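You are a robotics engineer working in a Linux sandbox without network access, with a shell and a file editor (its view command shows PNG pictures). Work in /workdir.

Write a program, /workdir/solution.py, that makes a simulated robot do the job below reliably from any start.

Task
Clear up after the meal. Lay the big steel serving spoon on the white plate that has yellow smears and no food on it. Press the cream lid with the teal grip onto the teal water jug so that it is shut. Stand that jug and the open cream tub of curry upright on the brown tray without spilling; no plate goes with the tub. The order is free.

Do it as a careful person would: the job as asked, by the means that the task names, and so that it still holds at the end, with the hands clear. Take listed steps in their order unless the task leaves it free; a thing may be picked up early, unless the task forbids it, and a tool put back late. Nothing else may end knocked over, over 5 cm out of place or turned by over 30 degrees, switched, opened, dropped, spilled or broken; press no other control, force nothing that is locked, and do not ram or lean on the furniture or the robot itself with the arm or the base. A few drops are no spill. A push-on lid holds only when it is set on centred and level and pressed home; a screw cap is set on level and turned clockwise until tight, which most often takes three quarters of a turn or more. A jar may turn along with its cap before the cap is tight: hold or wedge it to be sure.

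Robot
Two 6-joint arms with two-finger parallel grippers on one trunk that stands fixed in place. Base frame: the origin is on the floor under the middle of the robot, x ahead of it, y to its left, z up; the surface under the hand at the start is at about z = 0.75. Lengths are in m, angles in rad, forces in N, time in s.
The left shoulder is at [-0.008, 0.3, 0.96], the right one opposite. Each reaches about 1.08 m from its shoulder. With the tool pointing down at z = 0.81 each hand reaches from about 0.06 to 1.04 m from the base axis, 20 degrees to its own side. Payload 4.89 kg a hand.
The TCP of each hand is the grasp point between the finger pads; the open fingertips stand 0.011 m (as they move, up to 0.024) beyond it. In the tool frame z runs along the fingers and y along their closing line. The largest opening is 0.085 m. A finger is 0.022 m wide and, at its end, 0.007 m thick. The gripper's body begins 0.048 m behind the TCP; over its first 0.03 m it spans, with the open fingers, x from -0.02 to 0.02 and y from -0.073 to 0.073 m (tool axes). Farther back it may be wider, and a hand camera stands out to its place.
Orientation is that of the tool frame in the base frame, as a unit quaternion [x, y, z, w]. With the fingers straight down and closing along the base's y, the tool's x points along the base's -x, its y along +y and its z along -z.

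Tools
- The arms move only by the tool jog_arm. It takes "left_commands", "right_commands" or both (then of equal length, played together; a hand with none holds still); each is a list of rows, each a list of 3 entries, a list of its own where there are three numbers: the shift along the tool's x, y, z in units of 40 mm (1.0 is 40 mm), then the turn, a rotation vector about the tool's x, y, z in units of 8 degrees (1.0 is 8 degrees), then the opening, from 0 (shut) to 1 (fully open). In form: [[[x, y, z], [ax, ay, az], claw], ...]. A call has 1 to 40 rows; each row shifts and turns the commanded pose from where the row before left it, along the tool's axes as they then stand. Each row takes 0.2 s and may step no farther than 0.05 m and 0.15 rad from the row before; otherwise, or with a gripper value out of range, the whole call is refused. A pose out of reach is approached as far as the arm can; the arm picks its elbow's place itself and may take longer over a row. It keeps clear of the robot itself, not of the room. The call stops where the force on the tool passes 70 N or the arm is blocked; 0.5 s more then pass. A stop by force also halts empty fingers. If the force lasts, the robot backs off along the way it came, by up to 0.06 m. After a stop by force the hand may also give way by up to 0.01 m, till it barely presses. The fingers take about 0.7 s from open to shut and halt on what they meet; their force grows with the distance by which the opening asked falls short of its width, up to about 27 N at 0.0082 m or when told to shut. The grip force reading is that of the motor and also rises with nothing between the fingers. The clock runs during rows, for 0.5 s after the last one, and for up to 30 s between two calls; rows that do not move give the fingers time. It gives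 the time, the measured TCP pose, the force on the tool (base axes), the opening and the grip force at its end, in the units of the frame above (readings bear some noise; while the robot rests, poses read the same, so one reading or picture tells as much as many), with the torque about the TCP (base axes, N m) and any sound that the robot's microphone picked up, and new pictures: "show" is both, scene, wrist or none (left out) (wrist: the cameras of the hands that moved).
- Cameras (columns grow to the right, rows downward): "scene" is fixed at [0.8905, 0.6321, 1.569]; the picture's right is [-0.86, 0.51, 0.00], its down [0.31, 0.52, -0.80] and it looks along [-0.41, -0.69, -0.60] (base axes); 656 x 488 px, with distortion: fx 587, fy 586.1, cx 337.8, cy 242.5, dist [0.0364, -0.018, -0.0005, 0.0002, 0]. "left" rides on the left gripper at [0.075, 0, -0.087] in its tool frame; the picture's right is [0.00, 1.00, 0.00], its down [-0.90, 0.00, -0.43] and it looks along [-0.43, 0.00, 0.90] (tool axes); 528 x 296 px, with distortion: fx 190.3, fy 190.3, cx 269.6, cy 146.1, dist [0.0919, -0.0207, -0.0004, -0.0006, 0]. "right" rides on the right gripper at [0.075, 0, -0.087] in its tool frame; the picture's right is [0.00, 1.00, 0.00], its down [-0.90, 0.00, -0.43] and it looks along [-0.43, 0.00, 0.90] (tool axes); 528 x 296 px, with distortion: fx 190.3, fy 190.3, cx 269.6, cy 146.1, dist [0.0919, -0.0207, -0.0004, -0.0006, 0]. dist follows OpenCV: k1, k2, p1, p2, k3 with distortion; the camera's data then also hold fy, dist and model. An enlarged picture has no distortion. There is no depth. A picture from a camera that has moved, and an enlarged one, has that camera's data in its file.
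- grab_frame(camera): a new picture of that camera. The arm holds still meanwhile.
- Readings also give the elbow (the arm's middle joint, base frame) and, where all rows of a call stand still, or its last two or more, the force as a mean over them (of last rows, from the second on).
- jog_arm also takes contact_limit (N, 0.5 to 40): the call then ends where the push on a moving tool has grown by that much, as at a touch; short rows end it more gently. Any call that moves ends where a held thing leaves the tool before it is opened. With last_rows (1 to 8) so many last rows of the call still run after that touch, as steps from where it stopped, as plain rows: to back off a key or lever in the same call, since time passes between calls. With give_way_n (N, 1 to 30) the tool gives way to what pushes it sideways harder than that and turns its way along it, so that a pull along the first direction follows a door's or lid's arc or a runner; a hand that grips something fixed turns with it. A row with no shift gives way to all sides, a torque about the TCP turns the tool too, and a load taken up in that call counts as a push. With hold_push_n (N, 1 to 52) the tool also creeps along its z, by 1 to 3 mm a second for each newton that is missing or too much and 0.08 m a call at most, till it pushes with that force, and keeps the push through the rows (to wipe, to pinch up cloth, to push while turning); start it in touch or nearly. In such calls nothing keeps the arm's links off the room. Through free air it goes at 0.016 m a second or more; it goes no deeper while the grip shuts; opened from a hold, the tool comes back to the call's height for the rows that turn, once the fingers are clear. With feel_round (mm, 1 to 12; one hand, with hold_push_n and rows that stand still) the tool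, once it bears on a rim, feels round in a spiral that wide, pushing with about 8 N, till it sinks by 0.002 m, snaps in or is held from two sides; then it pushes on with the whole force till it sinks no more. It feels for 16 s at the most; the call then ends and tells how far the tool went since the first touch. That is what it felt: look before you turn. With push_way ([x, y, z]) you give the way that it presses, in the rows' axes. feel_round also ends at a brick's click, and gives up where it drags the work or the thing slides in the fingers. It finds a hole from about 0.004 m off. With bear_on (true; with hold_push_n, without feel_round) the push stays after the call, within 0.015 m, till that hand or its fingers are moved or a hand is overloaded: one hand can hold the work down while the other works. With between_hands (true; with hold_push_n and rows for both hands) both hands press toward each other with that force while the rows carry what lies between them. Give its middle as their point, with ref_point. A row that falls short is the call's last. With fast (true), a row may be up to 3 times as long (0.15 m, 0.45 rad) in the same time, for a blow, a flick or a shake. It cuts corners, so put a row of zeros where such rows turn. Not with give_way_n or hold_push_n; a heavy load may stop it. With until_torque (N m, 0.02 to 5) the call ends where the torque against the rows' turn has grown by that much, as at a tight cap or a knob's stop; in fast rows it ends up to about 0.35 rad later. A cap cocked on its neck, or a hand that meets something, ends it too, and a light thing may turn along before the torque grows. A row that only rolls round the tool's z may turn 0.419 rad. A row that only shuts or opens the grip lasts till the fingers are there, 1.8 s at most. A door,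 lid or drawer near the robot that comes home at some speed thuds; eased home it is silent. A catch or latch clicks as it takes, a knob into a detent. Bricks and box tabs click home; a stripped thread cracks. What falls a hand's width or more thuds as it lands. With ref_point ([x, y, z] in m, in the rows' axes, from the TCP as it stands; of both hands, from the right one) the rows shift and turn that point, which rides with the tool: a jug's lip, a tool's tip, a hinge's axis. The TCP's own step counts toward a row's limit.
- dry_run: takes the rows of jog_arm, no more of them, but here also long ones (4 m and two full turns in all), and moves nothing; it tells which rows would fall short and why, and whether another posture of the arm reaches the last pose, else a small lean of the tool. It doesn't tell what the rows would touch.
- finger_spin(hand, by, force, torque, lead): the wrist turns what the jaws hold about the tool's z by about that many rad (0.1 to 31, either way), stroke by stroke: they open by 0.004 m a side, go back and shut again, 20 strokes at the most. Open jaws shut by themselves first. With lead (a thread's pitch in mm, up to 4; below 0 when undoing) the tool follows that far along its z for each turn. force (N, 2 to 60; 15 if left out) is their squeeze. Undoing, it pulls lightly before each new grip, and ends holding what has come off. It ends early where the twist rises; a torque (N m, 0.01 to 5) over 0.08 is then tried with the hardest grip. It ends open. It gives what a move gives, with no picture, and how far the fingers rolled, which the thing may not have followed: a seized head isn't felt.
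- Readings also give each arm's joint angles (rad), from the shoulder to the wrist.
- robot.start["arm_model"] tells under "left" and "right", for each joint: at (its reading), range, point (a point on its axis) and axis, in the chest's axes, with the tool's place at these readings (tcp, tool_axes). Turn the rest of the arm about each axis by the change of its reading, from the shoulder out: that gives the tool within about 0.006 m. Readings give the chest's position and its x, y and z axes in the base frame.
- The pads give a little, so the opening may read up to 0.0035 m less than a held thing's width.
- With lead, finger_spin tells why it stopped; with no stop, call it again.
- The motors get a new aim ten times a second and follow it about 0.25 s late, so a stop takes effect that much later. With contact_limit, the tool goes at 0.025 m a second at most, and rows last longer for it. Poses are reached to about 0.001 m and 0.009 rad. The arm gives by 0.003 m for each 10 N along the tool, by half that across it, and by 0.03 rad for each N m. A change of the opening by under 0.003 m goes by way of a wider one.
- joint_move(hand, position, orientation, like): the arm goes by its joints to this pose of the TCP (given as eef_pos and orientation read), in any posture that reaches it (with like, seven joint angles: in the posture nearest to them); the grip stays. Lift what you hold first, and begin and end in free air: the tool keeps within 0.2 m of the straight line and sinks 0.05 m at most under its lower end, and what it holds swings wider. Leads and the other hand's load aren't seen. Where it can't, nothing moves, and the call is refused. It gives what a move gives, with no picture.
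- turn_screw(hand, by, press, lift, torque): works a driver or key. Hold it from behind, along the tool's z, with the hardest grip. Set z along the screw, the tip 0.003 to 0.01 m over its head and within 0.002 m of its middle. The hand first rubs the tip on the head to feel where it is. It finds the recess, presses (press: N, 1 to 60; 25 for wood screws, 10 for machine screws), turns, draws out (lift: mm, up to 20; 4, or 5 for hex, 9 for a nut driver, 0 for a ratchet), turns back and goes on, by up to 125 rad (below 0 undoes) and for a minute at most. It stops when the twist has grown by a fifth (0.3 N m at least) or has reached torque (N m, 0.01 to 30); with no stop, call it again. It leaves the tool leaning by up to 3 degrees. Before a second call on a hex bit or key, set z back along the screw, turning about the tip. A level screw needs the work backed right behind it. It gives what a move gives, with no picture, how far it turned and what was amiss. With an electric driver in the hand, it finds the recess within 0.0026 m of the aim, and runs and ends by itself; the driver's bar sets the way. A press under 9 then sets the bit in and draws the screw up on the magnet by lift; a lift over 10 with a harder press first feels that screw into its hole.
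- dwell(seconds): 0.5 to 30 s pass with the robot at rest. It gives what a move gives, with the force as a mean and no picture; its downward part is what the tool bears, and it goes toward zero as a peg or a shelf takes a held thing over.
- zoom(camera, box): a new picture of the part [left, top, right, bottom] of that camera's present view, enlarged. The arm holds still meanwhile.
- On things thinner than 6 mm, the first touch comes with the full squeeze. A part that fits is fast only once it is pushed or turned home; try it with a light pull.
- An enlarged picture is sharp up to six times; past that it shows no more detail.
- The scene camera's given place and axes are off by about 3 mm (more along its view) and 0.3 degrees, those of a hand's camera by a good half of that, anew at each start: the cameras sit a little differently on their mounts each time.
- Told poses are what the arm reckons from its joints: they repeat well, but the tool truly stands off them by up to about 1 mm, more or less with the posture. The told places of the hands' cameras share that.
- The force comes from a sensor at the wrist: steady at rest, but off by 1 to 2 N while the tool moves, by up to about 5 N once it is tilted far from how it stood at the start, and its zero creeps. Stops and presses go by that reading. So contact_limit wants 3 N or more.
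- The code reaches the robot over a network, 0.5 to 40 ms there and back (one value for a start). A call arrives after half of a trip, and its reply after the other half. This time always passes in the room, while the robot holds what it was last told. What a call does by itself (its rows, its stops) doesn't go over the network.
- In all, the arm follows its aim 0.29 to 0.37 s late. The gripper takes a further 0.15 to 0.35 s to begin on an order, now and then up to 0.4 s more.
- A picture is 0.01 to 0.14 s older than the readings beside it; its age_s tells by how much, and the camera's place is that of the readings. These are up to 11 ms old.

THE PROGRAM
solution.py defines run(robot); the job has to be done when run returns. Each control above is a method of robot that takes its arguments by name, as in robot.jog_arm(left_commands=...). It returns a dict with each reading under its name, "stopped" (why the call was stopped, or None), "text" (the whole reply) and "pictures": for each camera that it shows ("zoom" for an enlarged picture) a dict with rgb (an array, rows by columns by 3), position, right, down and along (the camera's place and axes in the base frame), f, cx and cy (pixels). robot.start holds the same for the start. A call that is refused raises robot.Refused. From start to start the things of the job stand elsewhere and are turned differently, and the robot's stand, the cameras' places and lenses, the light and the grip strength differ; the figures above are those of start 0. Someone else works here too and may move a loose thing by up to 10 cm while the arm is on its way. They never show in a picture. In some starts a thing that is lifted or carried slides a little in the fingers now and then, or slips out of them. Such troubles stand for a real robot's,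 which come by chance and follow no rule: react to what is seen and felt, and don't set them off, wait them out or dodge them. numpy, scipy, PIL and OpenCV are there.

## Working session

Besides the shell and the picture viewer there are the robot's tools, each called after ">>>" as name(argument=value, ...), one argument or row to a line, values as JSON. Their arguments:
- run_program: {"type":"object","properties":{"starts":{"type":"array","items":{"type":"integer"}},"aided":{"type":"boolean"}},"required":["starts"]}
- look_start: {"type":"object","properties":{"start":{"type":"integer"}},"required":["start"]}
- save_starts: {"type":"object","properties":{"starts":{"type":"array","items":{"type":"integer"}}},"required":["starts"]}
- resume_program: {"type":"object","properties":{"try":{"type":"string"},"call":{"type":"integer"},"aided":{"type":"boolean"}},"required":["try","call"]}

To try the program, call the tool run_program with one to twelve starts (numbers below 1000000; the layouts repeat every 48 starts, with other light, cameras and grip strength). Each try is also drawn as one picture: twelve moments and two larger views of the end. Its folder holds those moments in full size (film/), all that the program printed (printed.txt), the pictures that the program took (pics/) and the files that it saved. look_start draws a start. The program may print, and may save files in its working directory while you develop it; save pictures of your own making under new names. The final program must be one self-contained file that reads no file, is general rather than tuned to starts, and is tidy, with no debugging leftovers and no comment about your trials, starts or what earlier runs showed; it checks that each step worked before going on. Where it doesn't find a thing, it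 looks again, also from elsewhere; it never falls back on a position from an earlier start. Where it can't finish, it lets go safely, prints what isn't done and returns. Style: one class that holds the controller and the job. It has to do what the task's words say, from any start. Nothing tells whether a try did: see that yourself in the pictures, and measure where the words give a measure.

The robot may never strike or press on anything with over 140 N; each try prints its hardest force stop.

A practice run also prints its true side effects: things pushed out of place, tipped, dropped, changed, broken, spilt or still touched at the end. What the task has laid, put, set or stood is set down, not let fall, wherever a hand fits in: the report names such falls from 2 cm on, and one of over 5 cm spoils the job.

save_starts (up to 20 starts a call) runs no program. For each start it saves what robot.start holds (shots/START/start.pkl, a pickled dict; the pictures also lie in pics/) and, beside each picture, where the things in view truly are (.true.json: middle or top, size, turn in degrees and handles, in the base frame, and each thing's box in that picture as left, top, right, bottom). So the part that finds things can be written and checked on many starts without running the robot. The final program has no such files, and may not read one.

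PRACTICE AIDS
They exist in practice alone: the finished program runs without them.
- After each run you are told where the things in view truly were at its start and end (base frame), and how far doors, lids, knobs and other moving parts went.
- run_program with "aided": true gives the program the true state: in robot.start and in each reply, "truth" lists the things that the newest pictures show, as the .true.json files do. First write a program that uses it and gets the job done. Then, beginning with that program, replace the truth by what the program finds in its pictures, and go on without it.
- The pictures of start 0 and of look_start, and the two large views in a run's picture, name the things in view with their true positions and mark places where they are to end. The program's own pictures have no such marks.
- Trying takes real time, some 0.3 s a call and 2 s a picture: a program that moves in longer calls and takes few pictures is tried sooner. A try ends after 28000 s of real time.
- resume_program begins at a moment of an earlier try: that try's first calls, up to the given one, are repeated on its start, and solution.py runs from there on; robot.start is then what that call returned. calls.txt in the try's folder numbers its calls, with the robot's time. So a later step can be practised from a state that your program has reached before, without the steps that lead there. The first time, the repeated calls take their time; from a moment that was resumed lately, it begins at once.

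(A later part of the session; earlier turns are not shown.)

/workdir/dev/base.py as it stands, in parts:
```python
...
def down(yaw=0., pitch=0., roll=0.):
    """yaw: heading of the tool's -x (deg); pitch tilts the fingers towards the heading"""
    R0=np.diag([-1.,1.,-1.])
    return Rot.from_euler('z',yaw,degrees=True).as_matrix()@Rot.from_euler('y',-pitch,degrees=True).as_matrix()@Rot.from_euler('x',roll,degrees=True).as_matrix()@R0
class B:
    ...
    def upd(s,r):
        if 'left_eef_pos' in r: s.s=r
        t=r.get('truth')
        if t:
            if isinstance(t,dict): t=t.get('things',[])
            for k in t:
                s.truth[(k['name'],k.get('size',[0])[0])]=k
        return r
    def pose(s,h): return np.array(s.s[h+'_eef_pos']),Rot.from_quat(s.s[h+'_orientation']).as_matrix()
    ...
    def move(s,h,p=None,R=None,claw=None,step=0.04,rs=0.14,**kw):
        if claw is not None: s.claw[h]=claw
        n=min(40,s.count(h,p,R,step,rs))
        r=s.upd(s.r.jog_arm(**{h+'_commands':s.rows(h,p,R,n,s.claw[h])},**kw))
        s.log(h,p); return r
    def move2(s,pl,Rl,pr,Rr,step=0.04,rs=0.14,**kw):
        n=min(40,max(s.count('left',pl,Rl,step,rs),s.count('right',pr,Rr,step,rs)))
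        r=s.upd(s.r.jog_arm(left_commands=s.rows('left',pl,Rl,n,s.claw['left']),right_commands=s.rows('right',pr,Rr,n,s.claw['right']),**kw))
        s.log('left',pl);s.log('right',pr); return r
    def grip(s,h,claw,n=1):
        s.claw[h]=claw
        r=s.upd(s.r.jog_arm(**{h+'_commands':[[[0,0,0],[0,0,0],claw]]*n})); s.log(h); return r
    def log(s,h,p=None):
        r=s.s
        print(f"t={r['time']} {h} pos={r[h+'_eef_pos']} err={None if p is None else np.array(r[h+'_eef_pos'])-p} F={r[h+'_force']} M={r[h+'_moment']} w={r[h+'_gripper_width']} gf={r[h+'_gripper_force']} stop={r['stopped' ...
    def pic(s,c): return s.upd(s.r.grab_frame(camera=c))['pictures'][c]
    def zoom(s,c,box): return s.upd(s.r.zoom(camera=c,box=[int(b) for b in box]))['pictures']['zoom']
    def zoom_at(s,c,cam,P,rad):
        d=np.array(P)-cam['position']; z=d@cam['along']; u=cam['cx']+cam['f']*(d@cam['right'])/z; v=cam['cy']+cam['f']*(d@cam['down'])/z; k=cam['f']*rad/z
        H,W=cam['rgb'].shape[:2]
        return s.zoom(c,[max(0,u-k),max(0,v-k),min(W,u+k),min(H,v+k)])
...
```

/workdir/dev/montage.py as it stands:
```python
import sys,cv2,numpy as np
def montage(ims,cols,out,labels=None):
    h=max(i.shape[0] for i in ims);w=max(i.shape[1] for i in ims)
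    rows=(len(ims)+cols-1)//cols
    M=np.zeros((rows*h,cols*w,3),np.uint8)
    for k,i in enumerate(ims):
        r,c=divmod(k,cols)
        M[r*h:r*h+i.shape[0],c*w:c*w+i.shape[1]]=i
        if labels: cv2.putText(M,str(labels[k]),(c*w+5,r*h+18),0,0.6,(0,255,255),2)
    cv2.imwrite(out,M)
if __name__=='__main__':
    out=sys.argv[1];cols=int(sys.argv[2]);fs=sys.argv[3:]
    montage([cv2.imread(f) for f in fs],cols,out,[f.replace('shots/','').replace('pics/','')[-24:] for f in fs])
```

>>> run_program(
  starts=[6],
  aided=true,
)

```text
start 6: the program ran to its end; ended at 42 s after 40 calls; force stops 3, the hardest at 82 N; side effects: curry tub tipped; spilled 58 ml or g; chicken was pushed out of place; something was spilt; picture: runs/003_start6/film.png
truly, at the start (base frame, m): serving spoon middle [0.717, -0.157, 0.78], turned -125.0 degrees; curry plate middle [0.296, -0.217, 0.764], turned -50.0 degrees; water jug middle [0.46, -0.314, 0.859], turned 28.0 degrees; canteen tray middle [0.602, 0.172, 0.761], turned -177.0 degrees; food tub middle [0.749, -0.345, 0.788], turned -52.0 degrees; jug lid middle [0.551, -0.47, 0.997], turned 2.0 degrees; water jug middle [0.529, -0.471, 0.869], turned 2.0 degrees; jug lid middle [0.47, -0.106, 0.764], turned -90.0 degrees; toothpick holder middle [0.279, -0.061, 0.764], turned -46.0 degrees; chicken scrap middle [0.63, -0.132, 0.765], turned -117.0 degrees
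truly, at the end (base frame, m): serving spoon middle [0.717, -0.157, 0.78], turned -125.0 degrees; curry plate middle [0.296, -0.217, 0.764], turned -50.0 degrees; water jug middle [0.458, -0.311, 0.859], turned 32.0 degrees; canteen tray middle [0.602, 0.172, 0.761], turned -177.0 degrees; food tub middle [0.757, -0.337, 0.807], turned -53.0 degrees; chicken piece middle [0.776, -0.307, 0.78], turned -3.0 degrees; potato piece middle [0.742, -0.314, 0.785], turned -171.0 degrees; chicken piece middle [0.778, -0.344, 0.773], turned -84.0 degrees; underplate middle [0.752, -0.341, 0.764], turned -70.0 degrees; jug lid middle [0.551, -0.47, 0.997], turned 2.0 degrees; bread plate middle [0.675, -0.155, 0.764], turned -80.0 degrees; chicken scrap middle [0.672, -0.145, 0.765], turned -105.0 degrees; chicken scrap middle [0.651, -0.159, 0.767], turned -70.0 degrees; flatbread piece middle [0.665, -0.142, 0.758]; chicken bone middle [0.645, -0.139, 0.766], turned -142.0 degrees; water jug middle [0.529, -0.471, 0.869], turned 2.0 degrees
1, -0.07, 0.02] w=0.0 gf=18.3 stop=None []
{'name': 'water jug', 'centre': [0.46, -0.312, 0.859], 'size': [0.229, 0.15, 0.218], 'yaw': 30.0, 'tilt': 0, 'foot_top_z': [0.75, 0.968], 'handles': [[0.365, -0.367, 0.89]]}
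t=20.9 right pos=[0.4327, -0.2457, 0.9917] err=[0.0003 0.0003 0.0517] F=[0.7, -1.9, 8.9] M=[-0.08, 0.05, 0.0] w=0.0 gf=21.4 stop=stopped in row 7 (right hand): the force on the tool passed its limit at 82 N (the readings are from after the stop); the commanded pose is now the measured one []
t=23.3 right pos=[0.4328, -0.2458, 0.9912] err=None F=[-0.2, 1.4, 0.4] M=[-0.18, -0.04, -0.01] w=0.0421 gf=0.0 stop=None []
t=24.6 right pos=[0.4317, -0.2467, 1.08] err=[-0.0007 -0.0007  0.    ] F=[-0.2, 0.4, -1.2] M=[-0.06, -0.03, -0.01] w=0.0421 gf=0.1 stop=None []
t=27.4 right pos=[0.7941, -0.31, 1.0775] err=[ 0.0002 -0.0001 -0.0025] F=[0.6, 1.1, 0.4] M=[-0.17, 0.09, 0.0] w=0.0341 gf=0.1 stop=None []
t=29.3 right pos=[0.7942, -0.3106, 0.8609] err=[ 0.0003 -0.0007  0.0009] F=[-0.3, 1.1, 1.0] M=[-0.15, -0.06, 0.01] w=0.0341 gf=0.2 stop=None []
t=31.1 right pos=[0.7948, -0.3104, 0.8436] err=[ 0.0009 -0.0005  0.0316] F=[-0.1, 0.8, 0.8] M=[-0.15, -0.04, -0.01] w=0.0343 gf=0.2 stop=stopped in row 2 (right hand): the force on the tool changed by as much as was asked; the commanded pose now lies on the row's line, as far along as the tool got []
t=33.1 right pos=[0.795, -0.3097, 0.8444] err=None F=[-0.1, 0.5, 4.7] M=[-0.02, -0.03, -0.02] w=0.0 gf=18.4 stop=None []
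t=34.2 right pos=[0.795, -0.3097, 0.8444] err=None F=[-0.3, 0.6, 5.3] M=[-0.04, -0.06, -0.02] w=0.0 gf=18.3 stop=None []
t=35.3 right pos=[0.794, -0.3106, 0.8465] err=[ 0.0001 -0.0007 -0.0135] F=[0.3, 0.4, 1.2] M=[-0.06, 0.06, 0.0] w=0.0 gf=21.8 stop=stopped in row 3 (right hand): the held thing left the tool; the commanded pose is now the measured one []
t=36.3 right pos=[0.7941, -0.3106, 0.8463] err=None F=[0.4, 0.4, 0.3] M=[-0.06, 0.06, 0.0] w=0.0 gf=22.5 stop=None []
{'name': 'food tub', 'centre': [0.749, -0.345, 0.788], 'size': [0.136, 0.127, 0.066], 'yaw': -52.0, 'tilt': 0, 'foot_top_z': [0.755, 0.821]}
t=38.4 right pos=[0.7938, -0.3095, 0.8119] err=[-0.0001  0.0004 -0.0001] F=[0.5, 0.1, 0.4] M=[-0.01, 0.07, 0.02] w=0.0 gf=22.6 stop=None []
t=39.9 right pos=[0.7938, -0.3095, 0.8119] err=None F=[0.3, 0.4, 0.8] M=[-0.04, 0.04, 0.01] w=0.0341 gf=0.1 stop=None []
t=41.5 right pos=[0.7938, -0.3102, 1.0] err=[-0.0001 -0.0003  0.    ] F=[0.1, 0.4, 0.0] M=[-0.07, 0.0, 0.01] w=0.0341 gf=0.0 stop=None []
```

```bash
cd /workdir/runs/003_start6; cut -c1-250 printed.txt | head -20; cd pics; python3 ../../../dev/montage.py ../../../view/a.png 3 $(ls *.png | grep -v 000_ | grep -v scene | head -9)
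```

```text
t=2.9 left pos=[0.3991, 0.4501, 1.2] err=[-0.0009  0.0001  0.    ] F=[0.3, 0.2, 0.6] M=[-0.02, 0.02, 0.01] w=0.0853 gf=0.0 stop=None []
t=2.9 right pos=[0.4326, -0.2461, 1.1002] err=[ 0.0002 -0.0001  0.0002] F=[0.7, 0.1, -0.2] M=[-0.02, 0.09, 0.0] w=0.0424 gf=0.1 stop=None []
t=4.1 right pos=[0.4325, -0.2452, 1.0002] err=[0.0001 0.0008 0.0002] F=[0.8, 0.1, 1.1] M=[-0.03, 0.11, 0.01] w=0.0424 gf=0.1 stop=None []
t=5.6 right pos=[0.432, -0.2459, 0.9898] err=[-0.0004  0.0001  0.0498] F=[1.0, 0.7, 0.6] M=[-0.1, 0.12, 0.0] w=0.0424 gf=0.1 stop=stopped in row 1 (right hand): the force on the tool changed by as much as was asked; the commanded pose now lies on the
t=7.4 right pos=[0.4314, -0.2457, 0.9918] err=None F=[-1.9, -0.3, 6.5] M=[0.01, 0.06, 0.0] w=0.0 gf=18.1 stop=None []
t=8.5 right pos=[0.4314, -0.2457, 0.9918] err=None F=[-2.2, 0.0, 6.3] M=[-0.02, 0.0, -0.01] w=0.0 gf=17.9 stop=None []
t=10.4 right pos=[0.4336, -0.2453, 0.9917] err=[0.0012 0.0007 0.0417] F=[1.4, -0.7, 4.7] M=[-0.16, -0.08, 0.02] w=0.0 gf=21.6 stop=stopped in row 7 (right hand): the force on the tool passed its limit at 82 N (the readings are from after the stop); t
t=11.4 right pos=[0.4336, -0.2454, 0.9916] err=None F=[0.2, 0.1, 9.1] M=[-0.04, 0.1, 0.01] w=0.0 gf=17.8 stop=None []
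t=13.6 right pos=[0.4355, -0.2455, 0.992] err=[0.0031 0.0005 0.032 ] F=[1.6, 0.2, 6.5] M=[-0.01, -0.02, 0.0] w=0.0 gf=21.1 stop=stopped in row 7 (right hand): the force on the tool passed its limit at 81 N (the readings are from after the stop); the 
t=14.6 right pos=[0.4353, -0.2456, 0.992] err=None F=[1.4, 1.4, 4.5] M=[-0.05, -0.04, 0.01] w=0.0 gf=21.6 stop=None []
t=15.8 right pos=[0.4343, -0.2449, 0.9916] err=[0.0019 0.0011 0.0116] F=[2.8, 1.9, 32.9] M=[-0.11, -0.07, -0.01] w=0.0 gf=18.3 stop=None []
t=16.9 right pos=[0.4343, -0.2449, 0.9916] err=None F=[2.6, 1.3, 32.6] M=[-0.03, -0.07, 0.02] w=0.0 gf=18.0 stop=None []
t=17.9 right pos=[0.4313, -0.2459, 0.9917] err=[-0.0011  0.0001 -0.0083] F=[3.3, 4.3, 13.3] M=[0.08, -0.07, 0.0] w=0.0 gf=18.6 stop=None []
t=18.9 right pos=[0.4312, -0.2459, 0.9917] err=None F=[2.9, 3.9, 13.5] M=[0.11, -0.07, 0.02] w=0.0 gf=18.3 stop=None []
{'name': 'water jug', 'centre': [0.46, -0.312, 0.859], 'size': [0.229, 0.15, 0.218], 'yaw': 30.0, 'tilt': 0, 'foot_top_z': [0.75, 0.968], 'handles': [[0.365, -0.367, 0.89]]}
t=20.9 right pos=[0.4327, -0.2457, 0.9917] err=[0.0003 0.0003 0.0517] F=[0.7, -1.9, 8.9] M=[-0.08, 0.05, 0.0] w=0.0 gf=21.4 stop=stopped in row 7 (right hand): the force on the tool passed its limit at 82 N (the readings are from after the stop); the
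t=23.3 right pos=[0.4328, -0.2458, 0.9912] err=None F=[-0.2, 1.4, 0.4] M=[-0.18, -0.04, -0.01] w=0.0421 gf=0.0 stop=None []
t=24.6 right pos=[0.4317, -0.2467, 1.08] err=[-0.0007 -0.0007  0.    ] F=[-0.2, 0.4, -1.2] M=[-0.06, -0.03, -0.01] w=0.0421 gf=0.1 stop=None []
t=27.4 right pos=[0.7941, -0.31, 1.0775] err=[ 0.0002 -0.0001 -0.0025] F=[0.6, 1.1, 0.4] M=[-0.17, 0.09, 0.0] w=0.0341 gf=0.1 stop=None []
t=29.3 right pos=[0.7942, -0.3106, 0.8609] err=[ 0.0003 -0.0007  0.0009] F=[-0.3, 1.1, 1.0] M=[-0.15, -0.06, 0.01] w=0.0341 gf=0.2 stop=None []
```

View /workdir/view/a.png

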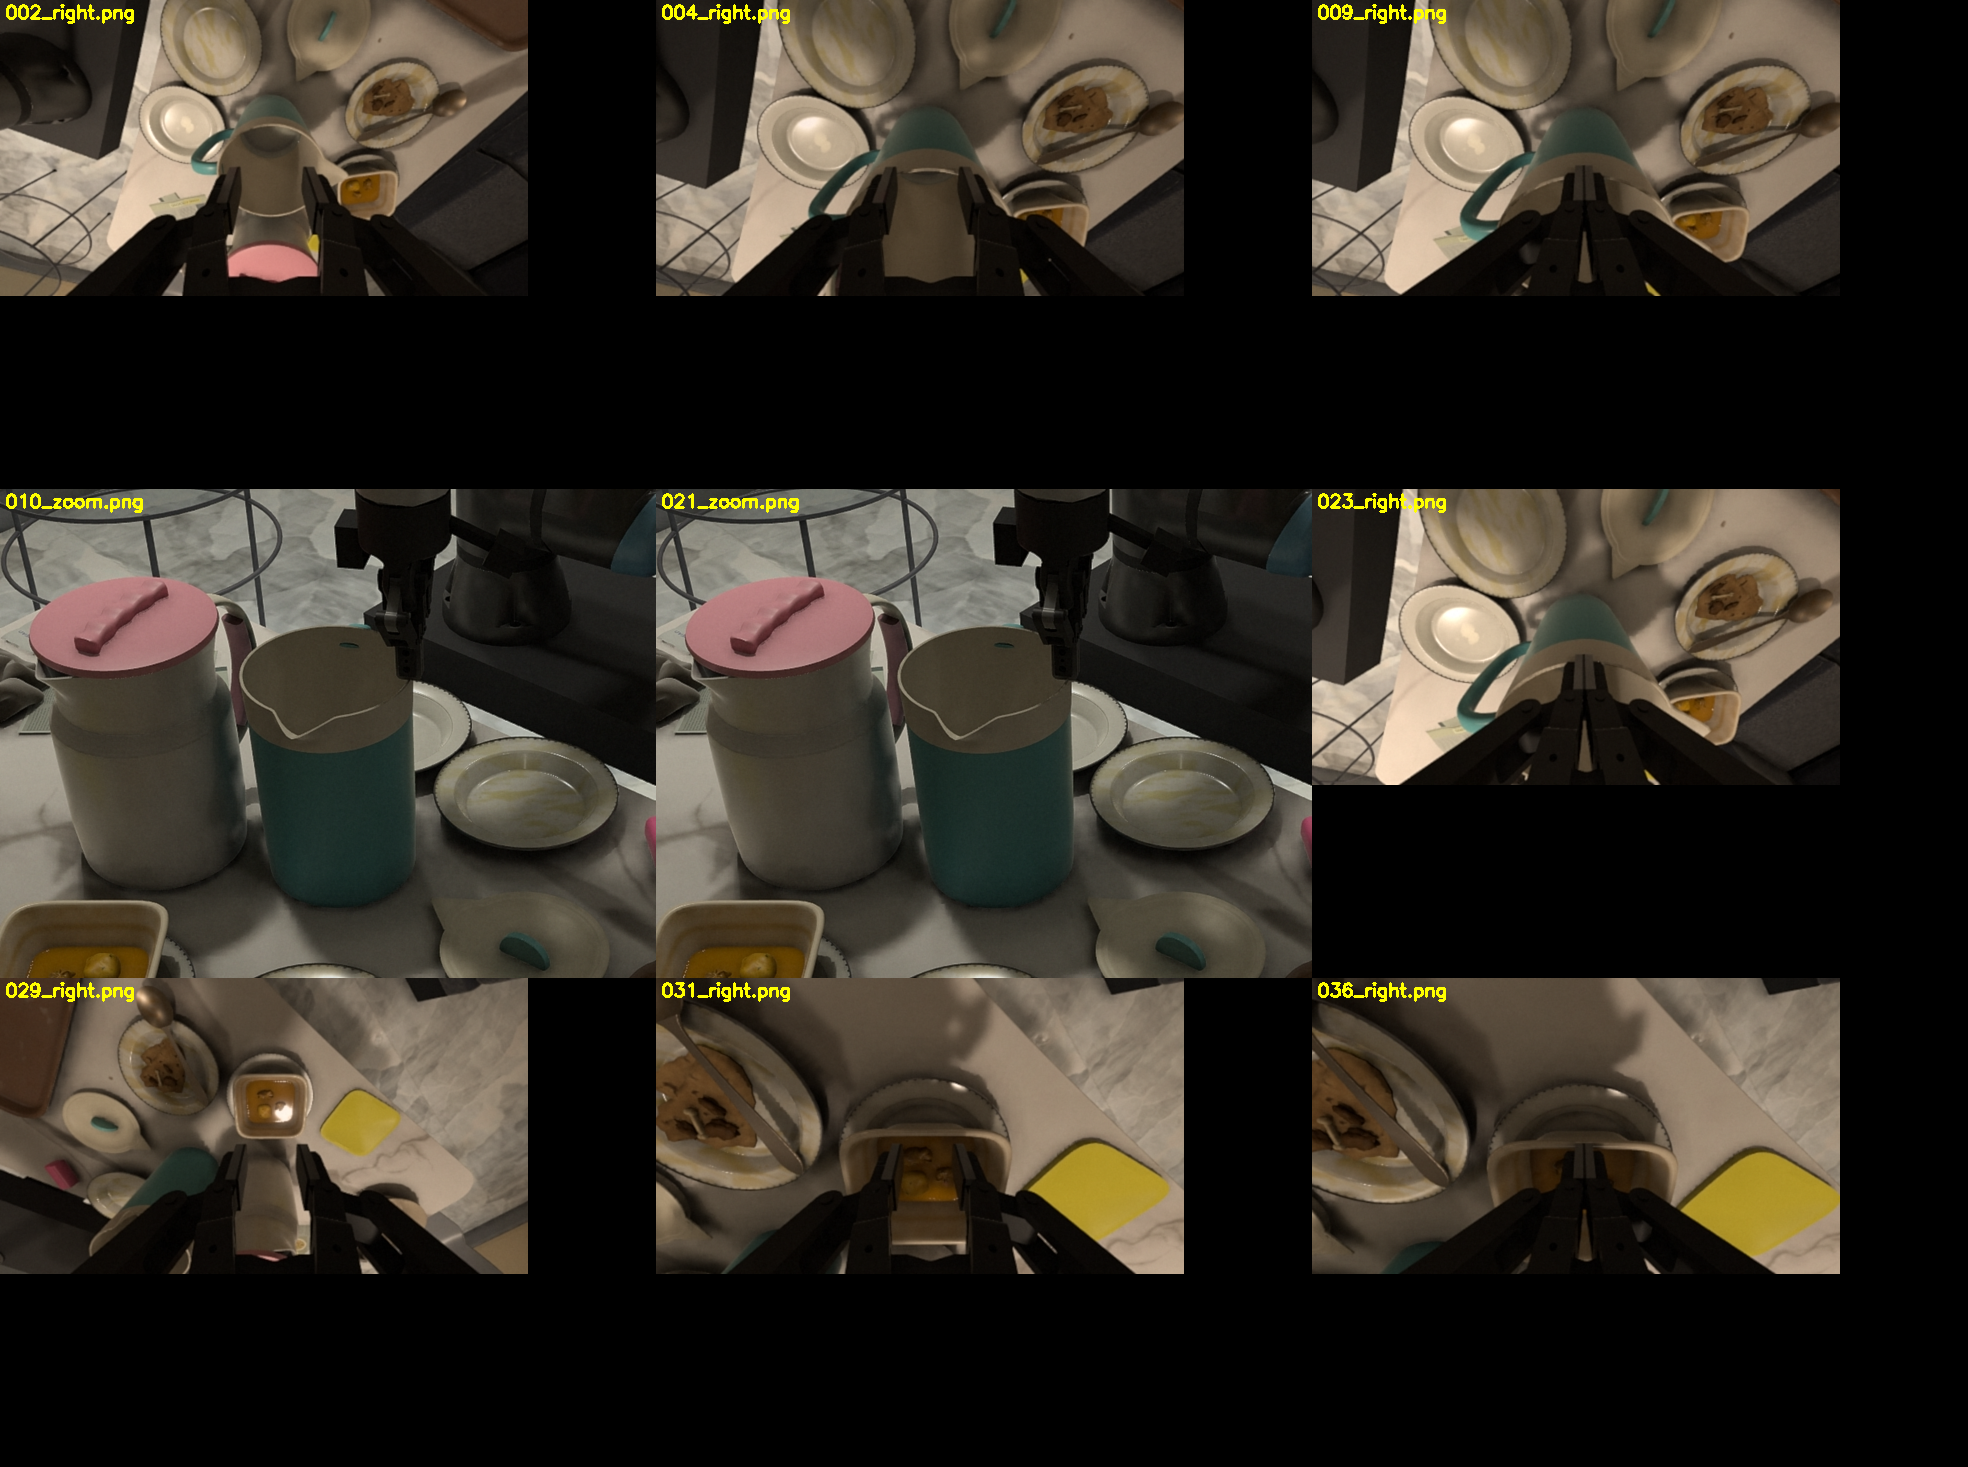

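```bash
cd /workdir && cat >> dev/base.py <<'E'
def d(a): return np.array([np.cos(np.radians(a)),np.sin(np.radians(a)),0])
def Z(p,z): return np.array([p[0],p[1],z])
E
sed -i "s/stop={r\['stopped'\]}/stop={str(r['stopped'])[:90]}/" dev/base.py
cat dev/base.py > solution.py; cat >> solution.py <<'E'
def run(robot):
    b=B(robot)
    J=b.T('water jug',0.229); ax=np.array(J['centre'])+0.0075*d(J['yaw'])
    sc=robot.start['pictures']['scene']
    a=J['yaw']+90
    g=ax+0.073*d(a)
    b.claw['right']=0.5
    b.move2([0.4,0.45,1.2],down(0),Z(g,1.1),down(a-90))
    b.move('right',Z(g,1.0))
    b.move('right',Z(g,0.955),contact_limit=8)
    b.grip('right',0)
    b.upd(robot.dwell(seconds=0.5)); b.log('right')
    b.pic('right')
    b.zoom_at('scene',sc,Z(ax,0.9),0.22)
    for z in (0.965,0.98,1.0):
        b.move('right',Z(g,z),step=0.005)
        b.upd(robot.dwell(seconds=0.5)); b.log('right')
    b.zoom_at('scene',sc,Z(ax,0.9),0.22); b.pic('scene');print(b.T('water jug',0.229))
    b.pic('right')
    b.move('right',Z(g,0.955),step=0.005)
    b.grip('right',0.5)
    b.move('right',Z(g,1.08))
    T=b.T('food tub'); a=T['yaw']+90
    g=np.array(T['centre'])+0.057*d(a)
    b.move('right',Z(g,1.08),down(a-90),claw=0.4)
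    b.move('right',Z(g,0.86))
    b.move('right',Z(g,0.82),contact_limit=8)
    b.grip('right',0)
    b.upd(robot.dwell(seconds=0.5)); b.log('right')
    b.pic('right');b.zoom_at('scene',sc,Z(g,0.82),0.12)
    b.move('right',Z(g,0.87),step=0.005)
    b.upd(robot.dwell(seconds=0.5)); b.log('right')
    b.pic('right');b.zoom_at('scene',sc,Z(g,0.82),0.12);b.pic('scene');print(b.T('food tub'))
    b.move('right',Z(g,0.82),step=0.005)
    b.grip('right',0.4)
    b.move('right',Z(g,1.0))
E
cat > dev/show.sh <<'E'
#!/bin/bash
# show.sh run cols pattern...
r=$1; c=$2; shift; shift
cd /workdir/runs/$r/pics
if [ $# -eq 0 ]; then f=$(ls *.png | grep -v 000_ | grep -v scene | head -12); else f=$(for p in "$@"; do ls ${p}*.png; done); fi
python3 /workdir/dev/montage.py /workdir/view/a.png $c $f
E
chmod +x dev/show.sh
python3 - <<'E'
import re
s=open('/workdir/dev/montage.py').read()
s=s.replace("montage([cv2.imread(f) for f in fs]","montage([(lambda i:cv2.resize(i,None,fx=296/i.shape[0],fy=296/i.shape[0],interpolation=cv2.INTER_AREA))(cv2.imread(f)) for f in fs]")
open('/workdir/dev/montage.py','w').write(s)
E
```

```text
(no output)
```

>>> run_program(
  starts=[6],
  aided=true,
)

```text
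start 6: the program ran to its end; ended at 42 s after 34 calls; force stops 0; side effects: none; picture: runs/004_start6/film.png
truly, at the start (base frame, m): serving spoon middle [0.717, -0.157, 0.78], turned -125.0 degrees; curry plate middle [0.296, -0.217, 0.764], turned -50.0 degrees; water jug middle [0.46, -0.314, 0.859], turned 28.0 degrees; canteen tray middle [0.602, 0.172, 0.761], turned -177.0 degrees; food tub middle [0.749, -0.345, 0.788], turned -52.0 degrees; jug lid middle [0.551, -0.47, 0.997], turned 2.0 degrees; water jug middle [0.529, -0.471, 0.869], turned 2.0 degrees; jug lid middle [0.47, -0.106, 0.764], turned -90.0 degrees; toothpick holder middle [0.279, -0.061, 0.764], turned -46.0 degrees; chicken scrap middle [0.63, -0.132, 0.765], turned -117.0 degrees
truly, at the end (base frame, m): serving spoon middle [0.717, -0.157, 0.78], turned -125.0 degrees; curry plate middle [0.296, -0.217, 0.764], turned -50.0 degrees; water jug middle [0.457, -0.311, 0.859], turned 27.0 degrees; canteen tray middle [0.602, 0.172, 0.761], turned -177.0 degrees; food tub middle [0.753, -0.342, 0.788], turned -52.0 degrees; chicken piece middle [0.76, -0.335, 0.777], turned -34.0 degrees; potato piece middle [0.728, -0.344, 0.777], turned -145.0 degrees; chicken piece middle [0.749, -0.373, 0.77], turned -57.0 degrees; underplate middle [0.752, -0.341, 0.764], turned -70.0 degrees; jug lid middle [0.551, -0.47, 0.997], turned 2.0 degrees; bread plate middle [0.675, -0.155, 0.764], turned -80.0 degrees; chicken scrap middle [0.672, -0.145, 0.765], turned -105.0 degrees; chicken scrap middle [0.651, -0.159, 0.767], turned -70.0 degrees; flatbread piece middle [0.665, -0.142, 0.758]; chicken bone middle [0.645, -0.139, 0.766], turned -142.0 degrees;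 water jug middle [0.529, -0.471, 0.869], turned 2.0 degrees
 0.19, 0.01] w=0.0047 gf=26.2 stop=None []
t=14.2 right pos=[0.4312, -0.246, 0.9829] err=None F=[0.2, -0.4, -8.6] M=[0.54, 0.27, 0.0] w=0.0047 gf=26.4 stop=None []
t=15.7 right pos=[0.4324, -0.2456, 0.9994] err=[ 0.      0.0004 -0.0006] F=[0.2, 1.0, -8.7] M=[0.34, 0.25, -0.01] w=0.0047 gf=25.7 stop=None []
t=16.7 right pos=[0.4323, -0.2454, 0.9999] err=None F=[-0.1, 0.0, -8.0] M=[0.48, 0.22, -0.01] w=0.0047 gf=26.4 stop=None []
{'name': 'water jug', 'centre': [0.457, -0.31, 0.901], 'size': [0.229, 0.15, 0.218], 'yaw': 27.0, 'tilt': 2, 'foot_top_z': [0.788, 1.013], 'handles': [[0.36, -0.361, 0.931]]}
t=19.2 right pos=[0.4332, -0.2462, 0.9575] err=[ 0.0008 -0.0002  0.0025] F=[-0.6, 2.1, -1.1] M=[-0.1, 0.04, 0.02] w=0.0047 gf=25.8 stop=None []
t=21.1 right pos=[0.433, -0.2459, 0.9576] err=None F=[0.6, 0.6, 0.0] M=[-0.07, 0.08, -0.01] w=0.0429 gf=0.0 stop=None []
t=22.5 right pos=[0.434, -0.2484, 1.0772] err=[ 0.0016 -0.0024 -0.0028] F=[0.8, 0.9, -0.7] M=[-0.13, 0.11, 0.0] w=0.0429 gf=0.0 stop=None []
t=25.2 right pos=[0.7939, -0.3092, 1.0795] err=[-0.      0.0007 -0.0005] F=[0.5, 0.8, 0.1] M=[-0.12, 0.06, -0.01] w=0.0341 gf=0.1 stop=None []
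t=27.0 right pos=[0.7938, -0.3117, 0.8601] err=[-0.0001 -0.0018  0.0001] F=[0.0, 0.3, 0.6] M=[-0.05, 0.01, 0.02] w=0.0341 gf=0.0 stop=None []
t=29.3 right pos=[0.7942, -0.3107, 0.8199] err=[ 0.0003 -0.0008 -0.0001] F=[-0.3, 0.7, 1.0] M=[-0.09, -0.05, 0.01] w=0.0341 gf=0.1 stop=None []
t=30.7 right pos=[0.7937, -0.3105, 0.8217] err=None F=[-0.4, -1.1, 4.3] M=[-0.34, 0.54, 0.06] w=0.0091 gf=27.7 stop=None []
t=31.7 right pos=[0.794, -0.3107, 0.8216] err=None F=[-0.9, 0.1, 4.2] M=[-0.48, 0.51, 0.01] w=0.0091 gf=28.3 stop=None []
t=34.4 right pos=[0.7932, -0.3099, 0.8674] err=[-0.0007  0.     -0.0026] F=[0.4, 0.5, -2.6] M=[-0.02, -0.04, -0.01] w=0.0029 gf=24.1 stop=None []
t=35.5 right pos=[0.7932, -0.3099, 0.8673] err=None F=[0.6, 0.2, -2.4] M=[0.04, -0.01, -0.02] w=0.0029 gf=23.6 stop=None []
{'name': 'food tub', 'centre': [0.754, -0.339, 0.818], 'size': [0.136, 0.127, 0.066], 'yaw': -52.0, 'tilt': 19, 'foot_top_z': [0.766, 0.869]}
t=38.2 right pos=[0.7953, -0.3097, 0.8267] err=[0.0014 0.0002 0.0067] F=[2.4, 1.4, 10.0] M=[-0.4, 0.67, 0.01] w=0.0081 gf=27.7 stop=None []
t=40.6 right pos=[0.795, -0.3101, 0.8293] err=None F=[0.5, 0.2, 0.4] M=[-0.03, 0.06, 0.01] w=0.0341 gf=0.0 stop=None []
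t=42.4 right pos=[0.787, -0.315, 0.992] err=[-0.0069 -0.0051 -0.008 ] F=[0.9, 1.2, 1.0] M=[-0.19, 0.13, -0.01] w=0.0341 gf=0.1 stop=None []
```

```bash
cd /workdir; cut -c1-250 runs/004_start6/printed.txt | head -16; dev/show.sh 004_start6 3
```

```text
t=2.9 left pos=[0.3989, 0.4496, 1.2008] err=[-0.0011 -0.0004  0.0008] F=[0.3, 0.4, 0.7] M=[-0.06, 0.04, 0.0] w=0.0853 gf=0.0 stop=None []
t=2.9 right pos=[0.4323, -0.2461, 1.1] err=[-0.0001 -0.0001  0.    ] F=[0.5, 0.3, -0.2] M=[-0.04, 0.06, 0.0] w=0.0424 gf=0.1 stop=None []
t=4.1 right pos=[0.4319, -0.2462, 1.0001] err=[-0.0005 -0.0002  0.0001] F=[0.8, 0.2, 1.1] M=[-0.04, 0.12, 0.01] w=0.0424 gf=0.0 stop=None []
t=6.6 right pos=[0.4326, -0.2457, 0.9552] err=[0.0002 0.0003 0.0002] F=[-0.3, 0.7, 0.2] M=[-0.12, -0.04, 0.01] w=0.0424 gf=0.0 stop=None []
t=8.6 right pos=[0.4329, -0.2457, 0.9552] err=None F=[1.1, 1.4, 0.4] M=[-0.46, -0.24, 0.13] w=0.0047 gf=26.4 stop=None []
t=9.6 right pos=[0.4328, -0.2457, 0.9552] err=None F=[0.9, 1.3, 0.5] M=[-0.48, -0.26, 0.13] w=0.0047 gf=26.8 stop=None []
t=10.7 right pos=[0.4326, -0.246, 0.9621] err=[ 0.0002  0.     -0.0029] F=[0.6, 0.5, -6.7] M=[0.3, 0.32, -0.02] w=0.0047 gf=25.7 stop=None []
t=11.8 right pos=[0.4327, -0.246, 0.9621] err=None F=[0.7, 0.2, -6.8] M=[0.36, 0.37, -0.02] w=0.0047 gf=26.2 stop=None []
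t=13.2 right pos=[0.4312, -0.246, 0.9829] err=[-0.0012  0.      0.0029] F=[0.0, -0.6, -8.0] M=[0.55, 0.19, 0.01] w=0.0047 gf=26.2 stop=None []
t=14.2 right pos=[0.4312, -0.246, 0.9829] err=None F=[0.2, -0.4, -8.6] M=[0.54, 0.27, 0.0] w=0.0047 gf=26.4 stop=None []
t=15.7 right pos=[0.4324, -0.2456, 0.9994] err=[ 0.      0.0004 -0.0006] F=[0.2, 1.0, -8.7] M=[0.34, 0.25, -0.01] w=0.0047 gf=25.7 stop=None []
t=16.7 right pos=[0.4323, -0.2454, 0.9999] err=None F=[-0.1, 0.0, -8.0] M=[0.48, 0.22, -0.01] w=0.0047 gf=26.4 stop=None []
{'name': 'water jug', 'centre': [0.457, -0.31, 0.901], 'size': [0.229, 0.15, 0.218], 'yaw': 27.0, 'tilt': 2, 'foot_top_z': [0.788, 1.013], 'handles': [[0.36, -0.361, 0.931]]}
t=19.2 right pos=[0.4332, -0.2462, 0.9575] err=[ 0.0008 -0.0002  0.0025] F=[-0.6, 2.1, -1.1] M=[-0.1, 0.04, 0.02] w=0.0047 gf=25.8 stop=None []
t=21.1 right pos=[0.433, -0.2459, 0.9576] err=None F=[0.6, 0.6, 0.0] M=[-0.07, 0.08, -0.01] w=0.0429 gf=0.0 stop=None []
t=22.5 right pos=[0.434, -0.2484, 1.0772] err=[ 0.0016 -0.0024 -0.0028] F=[0.8, 0.9, -0.7] M=[-0.13, 0.11, 0.0] w=0.0429 gf=0.0 stop=None []
```

View /workdir/view/a.png

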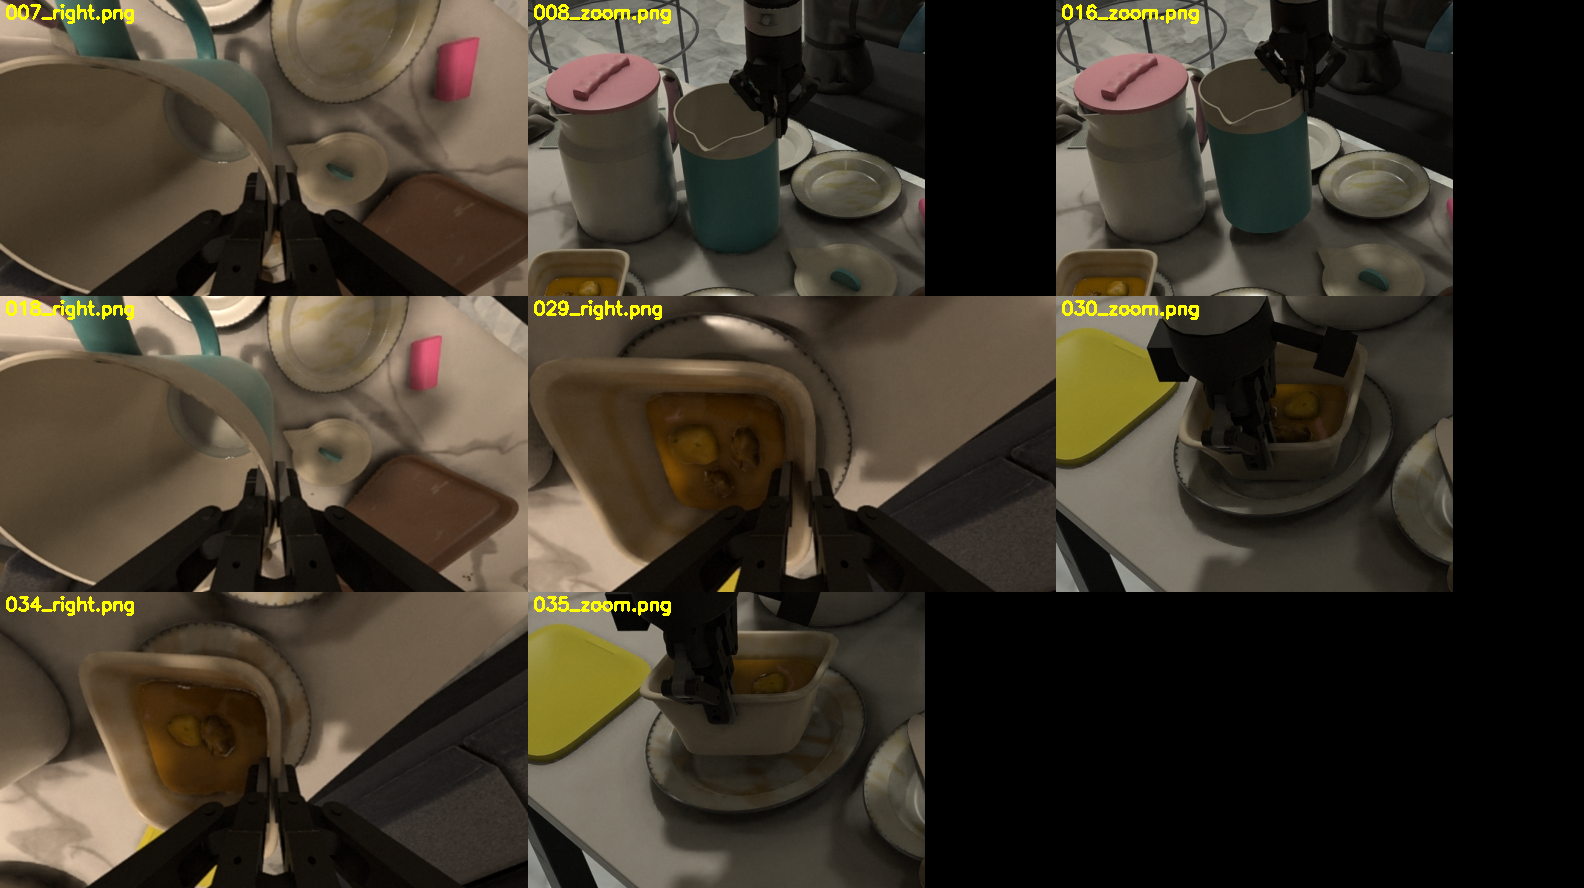

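```bash
cd /workdir && python3 - <<'E'
s=open('dev/base.py').read()
s=s.replace("""    def log(s,h,p=None):
        r=s.s
""","""    def log(s,h,p=None):
        r=s.s
        print(np.round(Rot.from_matrix(s.pose(h)[1]@np.diag([-1.,1,-1])).as_euler('ZYX',degrees=True),1),end=' ')
""")
s=s.replace("    def T(s","""    def dw(s,h,t=0.5): s.upd(s.r.dwell(seconds=t)); s.log(h)
    def T(s""")
open('dev/base.py','w').write(s)
E
cat dev/base.py > solution.py; cat >> solution.py <<'E'
def run(robot):
    b=B(robot); h='right'
    sc=robot.start['pictures']['scene']
    Y=np.array(b.T('canteen tray')['centre'])
    print('TUB')
    T=b.T('food tub'); a=T['yaw']+90; c=np.array(T['centre'])
    g=c+0.059*d(a); g[2]=0.822
    R=down(a-90,0,-19); print(R[:,2])
    b.move2([0.4,0.55,1.2],down(0),Z(c,1.1),down(a-90))
    b.move(h,Z(c,0.95)); k=b.pic(h); b.zoom_at(h,k,Z(c,0.82),0.1)
    b.move(h,g-0.06*R[:,2],R,claw=0.4); b.pic(h)
    b.move(h,g,contact_limit=8)
    b.grip(h,0); b.dw(h)
    b.move(h,Z(g,0.875),R,step=0.005); b.dw(h)
    b.pic(h);b.pic('scene');print(b.T('food tub'))
    a=-90; q=Y+[0.1,-0.04,0]+0.059*d(a); R=down(a-90+360-1e-3,0,-19)
    a=0; q=Y+[0.1,-0.04,0]+0.059*d(a); R=down(a-90,0,-19)
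    b.move(h,[0.72,-0.1,0.875],down(20,0,-19),step=0.015,rs=0.06)
    a=180; q=Y+[0.1,-0.04,0]+0.059*d(a); R=down(a-90,0,-19)
    b.move(h,Z(q,0.875),R,step=0.015,rs=0.06); b.dw(h)
    b.move(h,Z(q,0.81),R,step=0.003,contact_limit=4); b.dw(h)
    b.grip(h,0.4); b.dw(h)
    b.move(h,b.pose(h)[0]-0.07*R[:,2]); b.dw(h)
    b.move(h,Z(q,1.1),down(30))
    print('JUG')
    J=b.T('water jug',0.229); ax=np.array(J['centre'])+0.0075*d(J['yaw'])
    b.move(h,Z(ax,1.1),down(30),claw=1); k=b.pic(h); b.zoom_at(h,k,Z(ax,0.968),0.13)
    a=J['yaw']+90
    g=ax+0.073*d(a); R=down(a-90,0,-2)
    b.move(h,Z(g,1.01),R,claw=0.5); b.pic(h)
    b.move(h,Z(g,0.955),contact_limit=8)
    b.grip(h,0); b.dw(h)
    b.move(h,Z(g,1.005),R,step=0.005); b.dw(h)
    ax2=Y+[-0.08,-0.02,0]; q=ax2+0.073*d(a)
    b.move(h,Z(q,1.005),step=0.015); b.dw(h); b.pic('scene'); print(b.T('water jug',0.229))
    b.move(h,Z(q,0.94),step=0.003,contact_limit=9); b.dw(h)
    b.grip(h,0.5); b.dw(h)
    b.move(h,Z(q,1.08)); b.dw(h)
    print('LID')
    L=b.T('jug lid',0.182); c=np.array(L['centre'])-0.0165*d(L['yaw'])
    R=down(L['yaw'])
    b.move(h,Z(c,1.08),R,claw=1)
    b.move(h,Z(c,0.88),R); k=b.pic(h); b.zoom_at(h,k,Z(c,0.76),0.11)
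    b.move(h,Z(c,0.82),R,claw=0.4); b.pic(h)
    b.move(h,Z(c,0.77),R,step=0.003,contact_limit=4); b.dw(h)
    b.move(h,b.pose(h)[0]+[0,0,0.003])
    b.grip(h,0); b.dw(h); b.pic(h); zg=b.pose(h)[0][2]
    b.move(h,Z(c,1.05),R,step=0.02); b.dw(h); b.pic(h); b.zoom_at('scene',sc,Z(c,1.03),0.1)
    b.pic('scene'); J=b.T('water jug',0.229); ax=np.array(J['centre'])+0.0075*d(J['yaw']); print(J)
    R=down(J['yaw'])
    b.move(h,Z(ax,1.03),R,step=0.02); b.move(h,Z(ax,zg+0.218+0.01),R); b.pic(h); b.zoom_at('scene',sc,Z(ax,0.97),0.1)
    b.move(h,Z(ax,zg+0.19),R,step=0.002,contact_limit=4); b.dw(h); b.zoom_at('scene',sc,Z(ax,0.97),0.1)
    for f in (8,15,25,35,45):
        r=b.upd(robot.jog_arm(right_commands=[[[0,0,0],[0,0,0],0]]*5,hold_push_n=f)); b.log(h); print([l for l in r['text'].split('\n') if not l.startswith(('left','right_','chest'))])
    b.zoom_at('scene',sc,Z(ax,0.97),0.1)
    b.grip(h,0.5)
    b.move(h,Z(ax,1.1)); b.pic(h); print(b.T('jug lid',0.182))
    print('SPOON')
    S=b.T('serving spoon'); c=np.array(S['centre']); R=down(S['yaw']+180)
    b.move(h,Z(c,1.1),R,claw=1)
    b.move(h,Z(c,0.92),R); k=b.pic(h); b.zoom_at(h,k,c,0.13)
    b.move(h,Z(c,0.92),down(S['yaw']+90)); k=b.pic(h); b.zoom_at(h,k,c,0.07)
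    b.move(h,Z(c,0.84),R,claw=0.35); b.pic(h)
    b.move(h,Z(c,0.795),R,step=0.003,contact_limit=4)
    b.grip(h,0); b.dw(h); b.pic(h)
    b.move(h,Z(c,0.84),R,step=0.01); b.dw(h); b.pic(h); b.zoom_at('scene',sc,Z(c,0.82),0.1); print(b.T('serving spoon'))
    P=np.array(b.T('curry plate')['centre'])
    b.move(h,Z(P,0.84),R,step=0.02)
    b.move(h,Z(P,0.78),R,step=0.002,contact_limit=3); b.dw(h)
    b.grip(h,0.35)
    b.move(h,Z(P,0.95),R); b.pic(h); print(b.T('serving spoon'))
E
```

```text
(no output)
```

>>> run_program(
  starts=[2],
  aided=true,
)

```text
start 2: the program ran to its end; ended at 147 s after 98 calls; force stops 0; side effects: none; picture: runs/005_start2/film.png
truly, at the start (base frame, m): serving spoon middle [0.717, -0.107, 0.78], turned -125.0 degrees; curry plate middle [0.296, -0.167, 0.764], turned -50.0 degrees; water jug middle [0.46, -0.264, 0.859], turned 28.0 degrees; canteen tray middle [0.519, 0.223, 0.761], turned 178.0 degrees; food tub middle [0.749, -0.295, 0.788], turned -52.0 degrees; jug lid middle [0.551, -0.42, 0.997], turned 2.0 degrees; water jug middle [0.529, -0.421, 0.869], turned 2.0 degrees; yoghurt plate middle [0.296, -0.355, 0.764], turned -15.0 degrees; potato piece middle [0.726, -0.297, 0.777], turned -128.0 degrees; chicken scrap middle [0.651, -0.109, 0.767], turned -70.0 degrees; jug lid middle [0.47, -0.056, 0.764], turned -90.0 degrees; chicken scrap middle [0.63, -0.082, 0.765], turned -117.0 degrees; chicken bone middle [0.645, -0.089, 0.766], turned -142.0 degrees
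truly, at the end (base frame, m): serving spoon middle [0.717, -0.109, 0.78], turned -125.0 degrees; curry plate middle [0.296, -0.167, 0.764], turned -50.0 degrees; water jug middle [0.431, 0.2, 0.863], turned 25.0 degrees; canteen tray middle [0.519, 0.223, 0.761], turned 178.0 degrees; food tub middle [0.623, 0.183, 0.787], turned 90.0 degrees; holder cap middle [0.255, -0.034, 0.764], turned -49.0 degrees; toothpick holder middle [0.279, -0.011, 0.764], turned -46.0 degrees; yoghurt plate middle [0.296, -0.355, 0.764], turned -15.0 degrees; jug lid middle [0.551, -0.42, 0.997], turned 2.0 degrees; water jug middle [0.529, -0.421, 0.869], turned 2.0 degrees; chicken scrap middle [0.63, -0.082, 0.765], turned -117.0 degrees; jug lid middle [0.454, 0.21, 0.974], turned 21.0 degrees; chicken bone middle [0.645, -0.089, 0.766], turned -142.0 degrees; chicken scrap middle [0.651, -0.109, 0.767], turned -70.0 degrees; flatbread piece middle [0.665, -0.092, 0.758]; chicken scrap middle [0.672, -0.095, 0.765], turned -105.0 degrees
ht pos=[0.7166, -0.1068, 1.1021] err=[-0.0004  0.0002  0.0021] F=[-0.2, 0.9, -1.1] M=[-0.16, -0.04, 0.02] w=0.0853 gf=0.1 stop=None []
[54.8  0.1 -0.1] t=115.9 right pos=[0.7177, -0.1074, 0.9205] err=[ 0.0007 -0.0004  0.0005] F=[0.1, 0.5, -0.2] M=[-0.07, 0.02, 0.01] w=0.0853 gf=0.1 stop=None []
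[-34.7  -0.3  -0. ] t=119.0 right pos=[0.7163, -0.1071, 0.9202] err=[-0.0007 -0.0001  0.0002] F=[0.4, 0.7, -0.1] M=[-0.1, 0.07, 0.01] w=0.0853 gf=0.1 stop=None []
[54.8 -0.1  0.1] t=122.1 right pos=[0.7168, -0.1065, 0.8397] err=[-0.0002  0.0005 -0.0003] F=[0.0, 0.8, -0.1] M=[-0.14, -0.03, 0.0] w=0.0296 gf=0.0 stop=None []
[55.2 -0.1  0.1] t=125.8 right pos=[0.7172, -0.1064, 0.7949] err=[ 0.0002  0.0006 -0.0001] F=[1.0, 0.8, -0.3] M=[-0.12, 0.12, -0.01] w=0.0296 gf=0.0 stop=None []
[55.2 -0.1  0.1] t=127.2 right pos=[0.7172, -0.1064, 0.7948] err=None F=[1.0, 1.3, -0.3] M=[-0.19, 0.12, 0.0] w=0.0105 gf=42.3 stop=None []
[55.2 -0.1  0.1] t=128.2 right pos=[0.7172, -0.1064, 0.7948] err=None F=[1.1, 1.0, 0.2] M=[-0.14, 0.12, -0.01] w=0.0105 gf=42.6 stop=None []
[55.2 -0.1  0.1] t=130.4 right pos=[0.7171, -0.1074, 0.8396] err=[ 0.0001 -0.0004 -0.0004] F=[-0.1, 1.1, -1.0] M=[-0.18, -0.02, -0.03] w=0.0 gf=34.6 stop=stopped in row 5 (right hand): the held thing left the tool; the commanded pose is now the []
[55.2 -0.1  0.1] t=131.4 right pos=[0.717, -0.1074, 0.8395] err=None F=[-0.1, 1.1, -0.8] M=[-0.17, -0.02, -0.02] w=0.0 gf=34.5 stop=None []
{'name': 'serving spoon', 'centre': [0.717, -0.109, 0.78], 'size': [0.208, 0.055, 0.011], 'yaw': -125.0, 'tilt': 7, 'foot_top_z': [0.767, 0.793]}
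[55.2 -0.1 -0.1] t=136.5 right pos=[0.2958, -0.1679, 0.8403] err=[-0.0002 -0.0009  0.0003] F=[0.9, 0.6, -1.3] M=[-0.09, 0.14, -0.01] w=0.0 gf=34.8 stop=None []
[54.7 -0.1  0.1] t=143.3 right pos=[0.2959, -0.1675, 0.7812] err=[-0.0001 -0.0005  0.0012] F=[0.1, 1.4, -0.1] M=[-0.22, 0.0, 0.0] w=0.0 gf=34.6 stop=None []
[54.7 -0.1  0.1] t=144.3 right pos=[0.2959, -0.1675, 0.7811] err=None F=[0.3, 1.4, -0.2] M=[-0.21, 0.02, 0.01] w=0.0 gf=34.5 stop=None []
[54.7 -0.1  0.1] t=145.8 right pos=[0.2959, -0.1675, 0.7811] err=None F=[0.3, 1.4, 0.1] M=[-0.21, 0.04, 0.0] w=0.0299 gf=0.1 stop=None []
[54.7 -0.1  0.1] t=147.5 right pos=[0.2953, -0.1674, 0.9502] err=[-0.0007 -0.0004  0.0002] F=[-0.3, 1.4, -1.5] M=[-0.21, -0.05, -0.03] w=0.0299 gf=0.1 stop=None []
{'name': 'serving spoon', 'centre': [0.717, -0.109, 0.78], 'size': [0.208, 0.055, 0.011], 'yaw': -125.0, 'tilt': 7, 'foot_top_z': [0.767, 0.793]}
```

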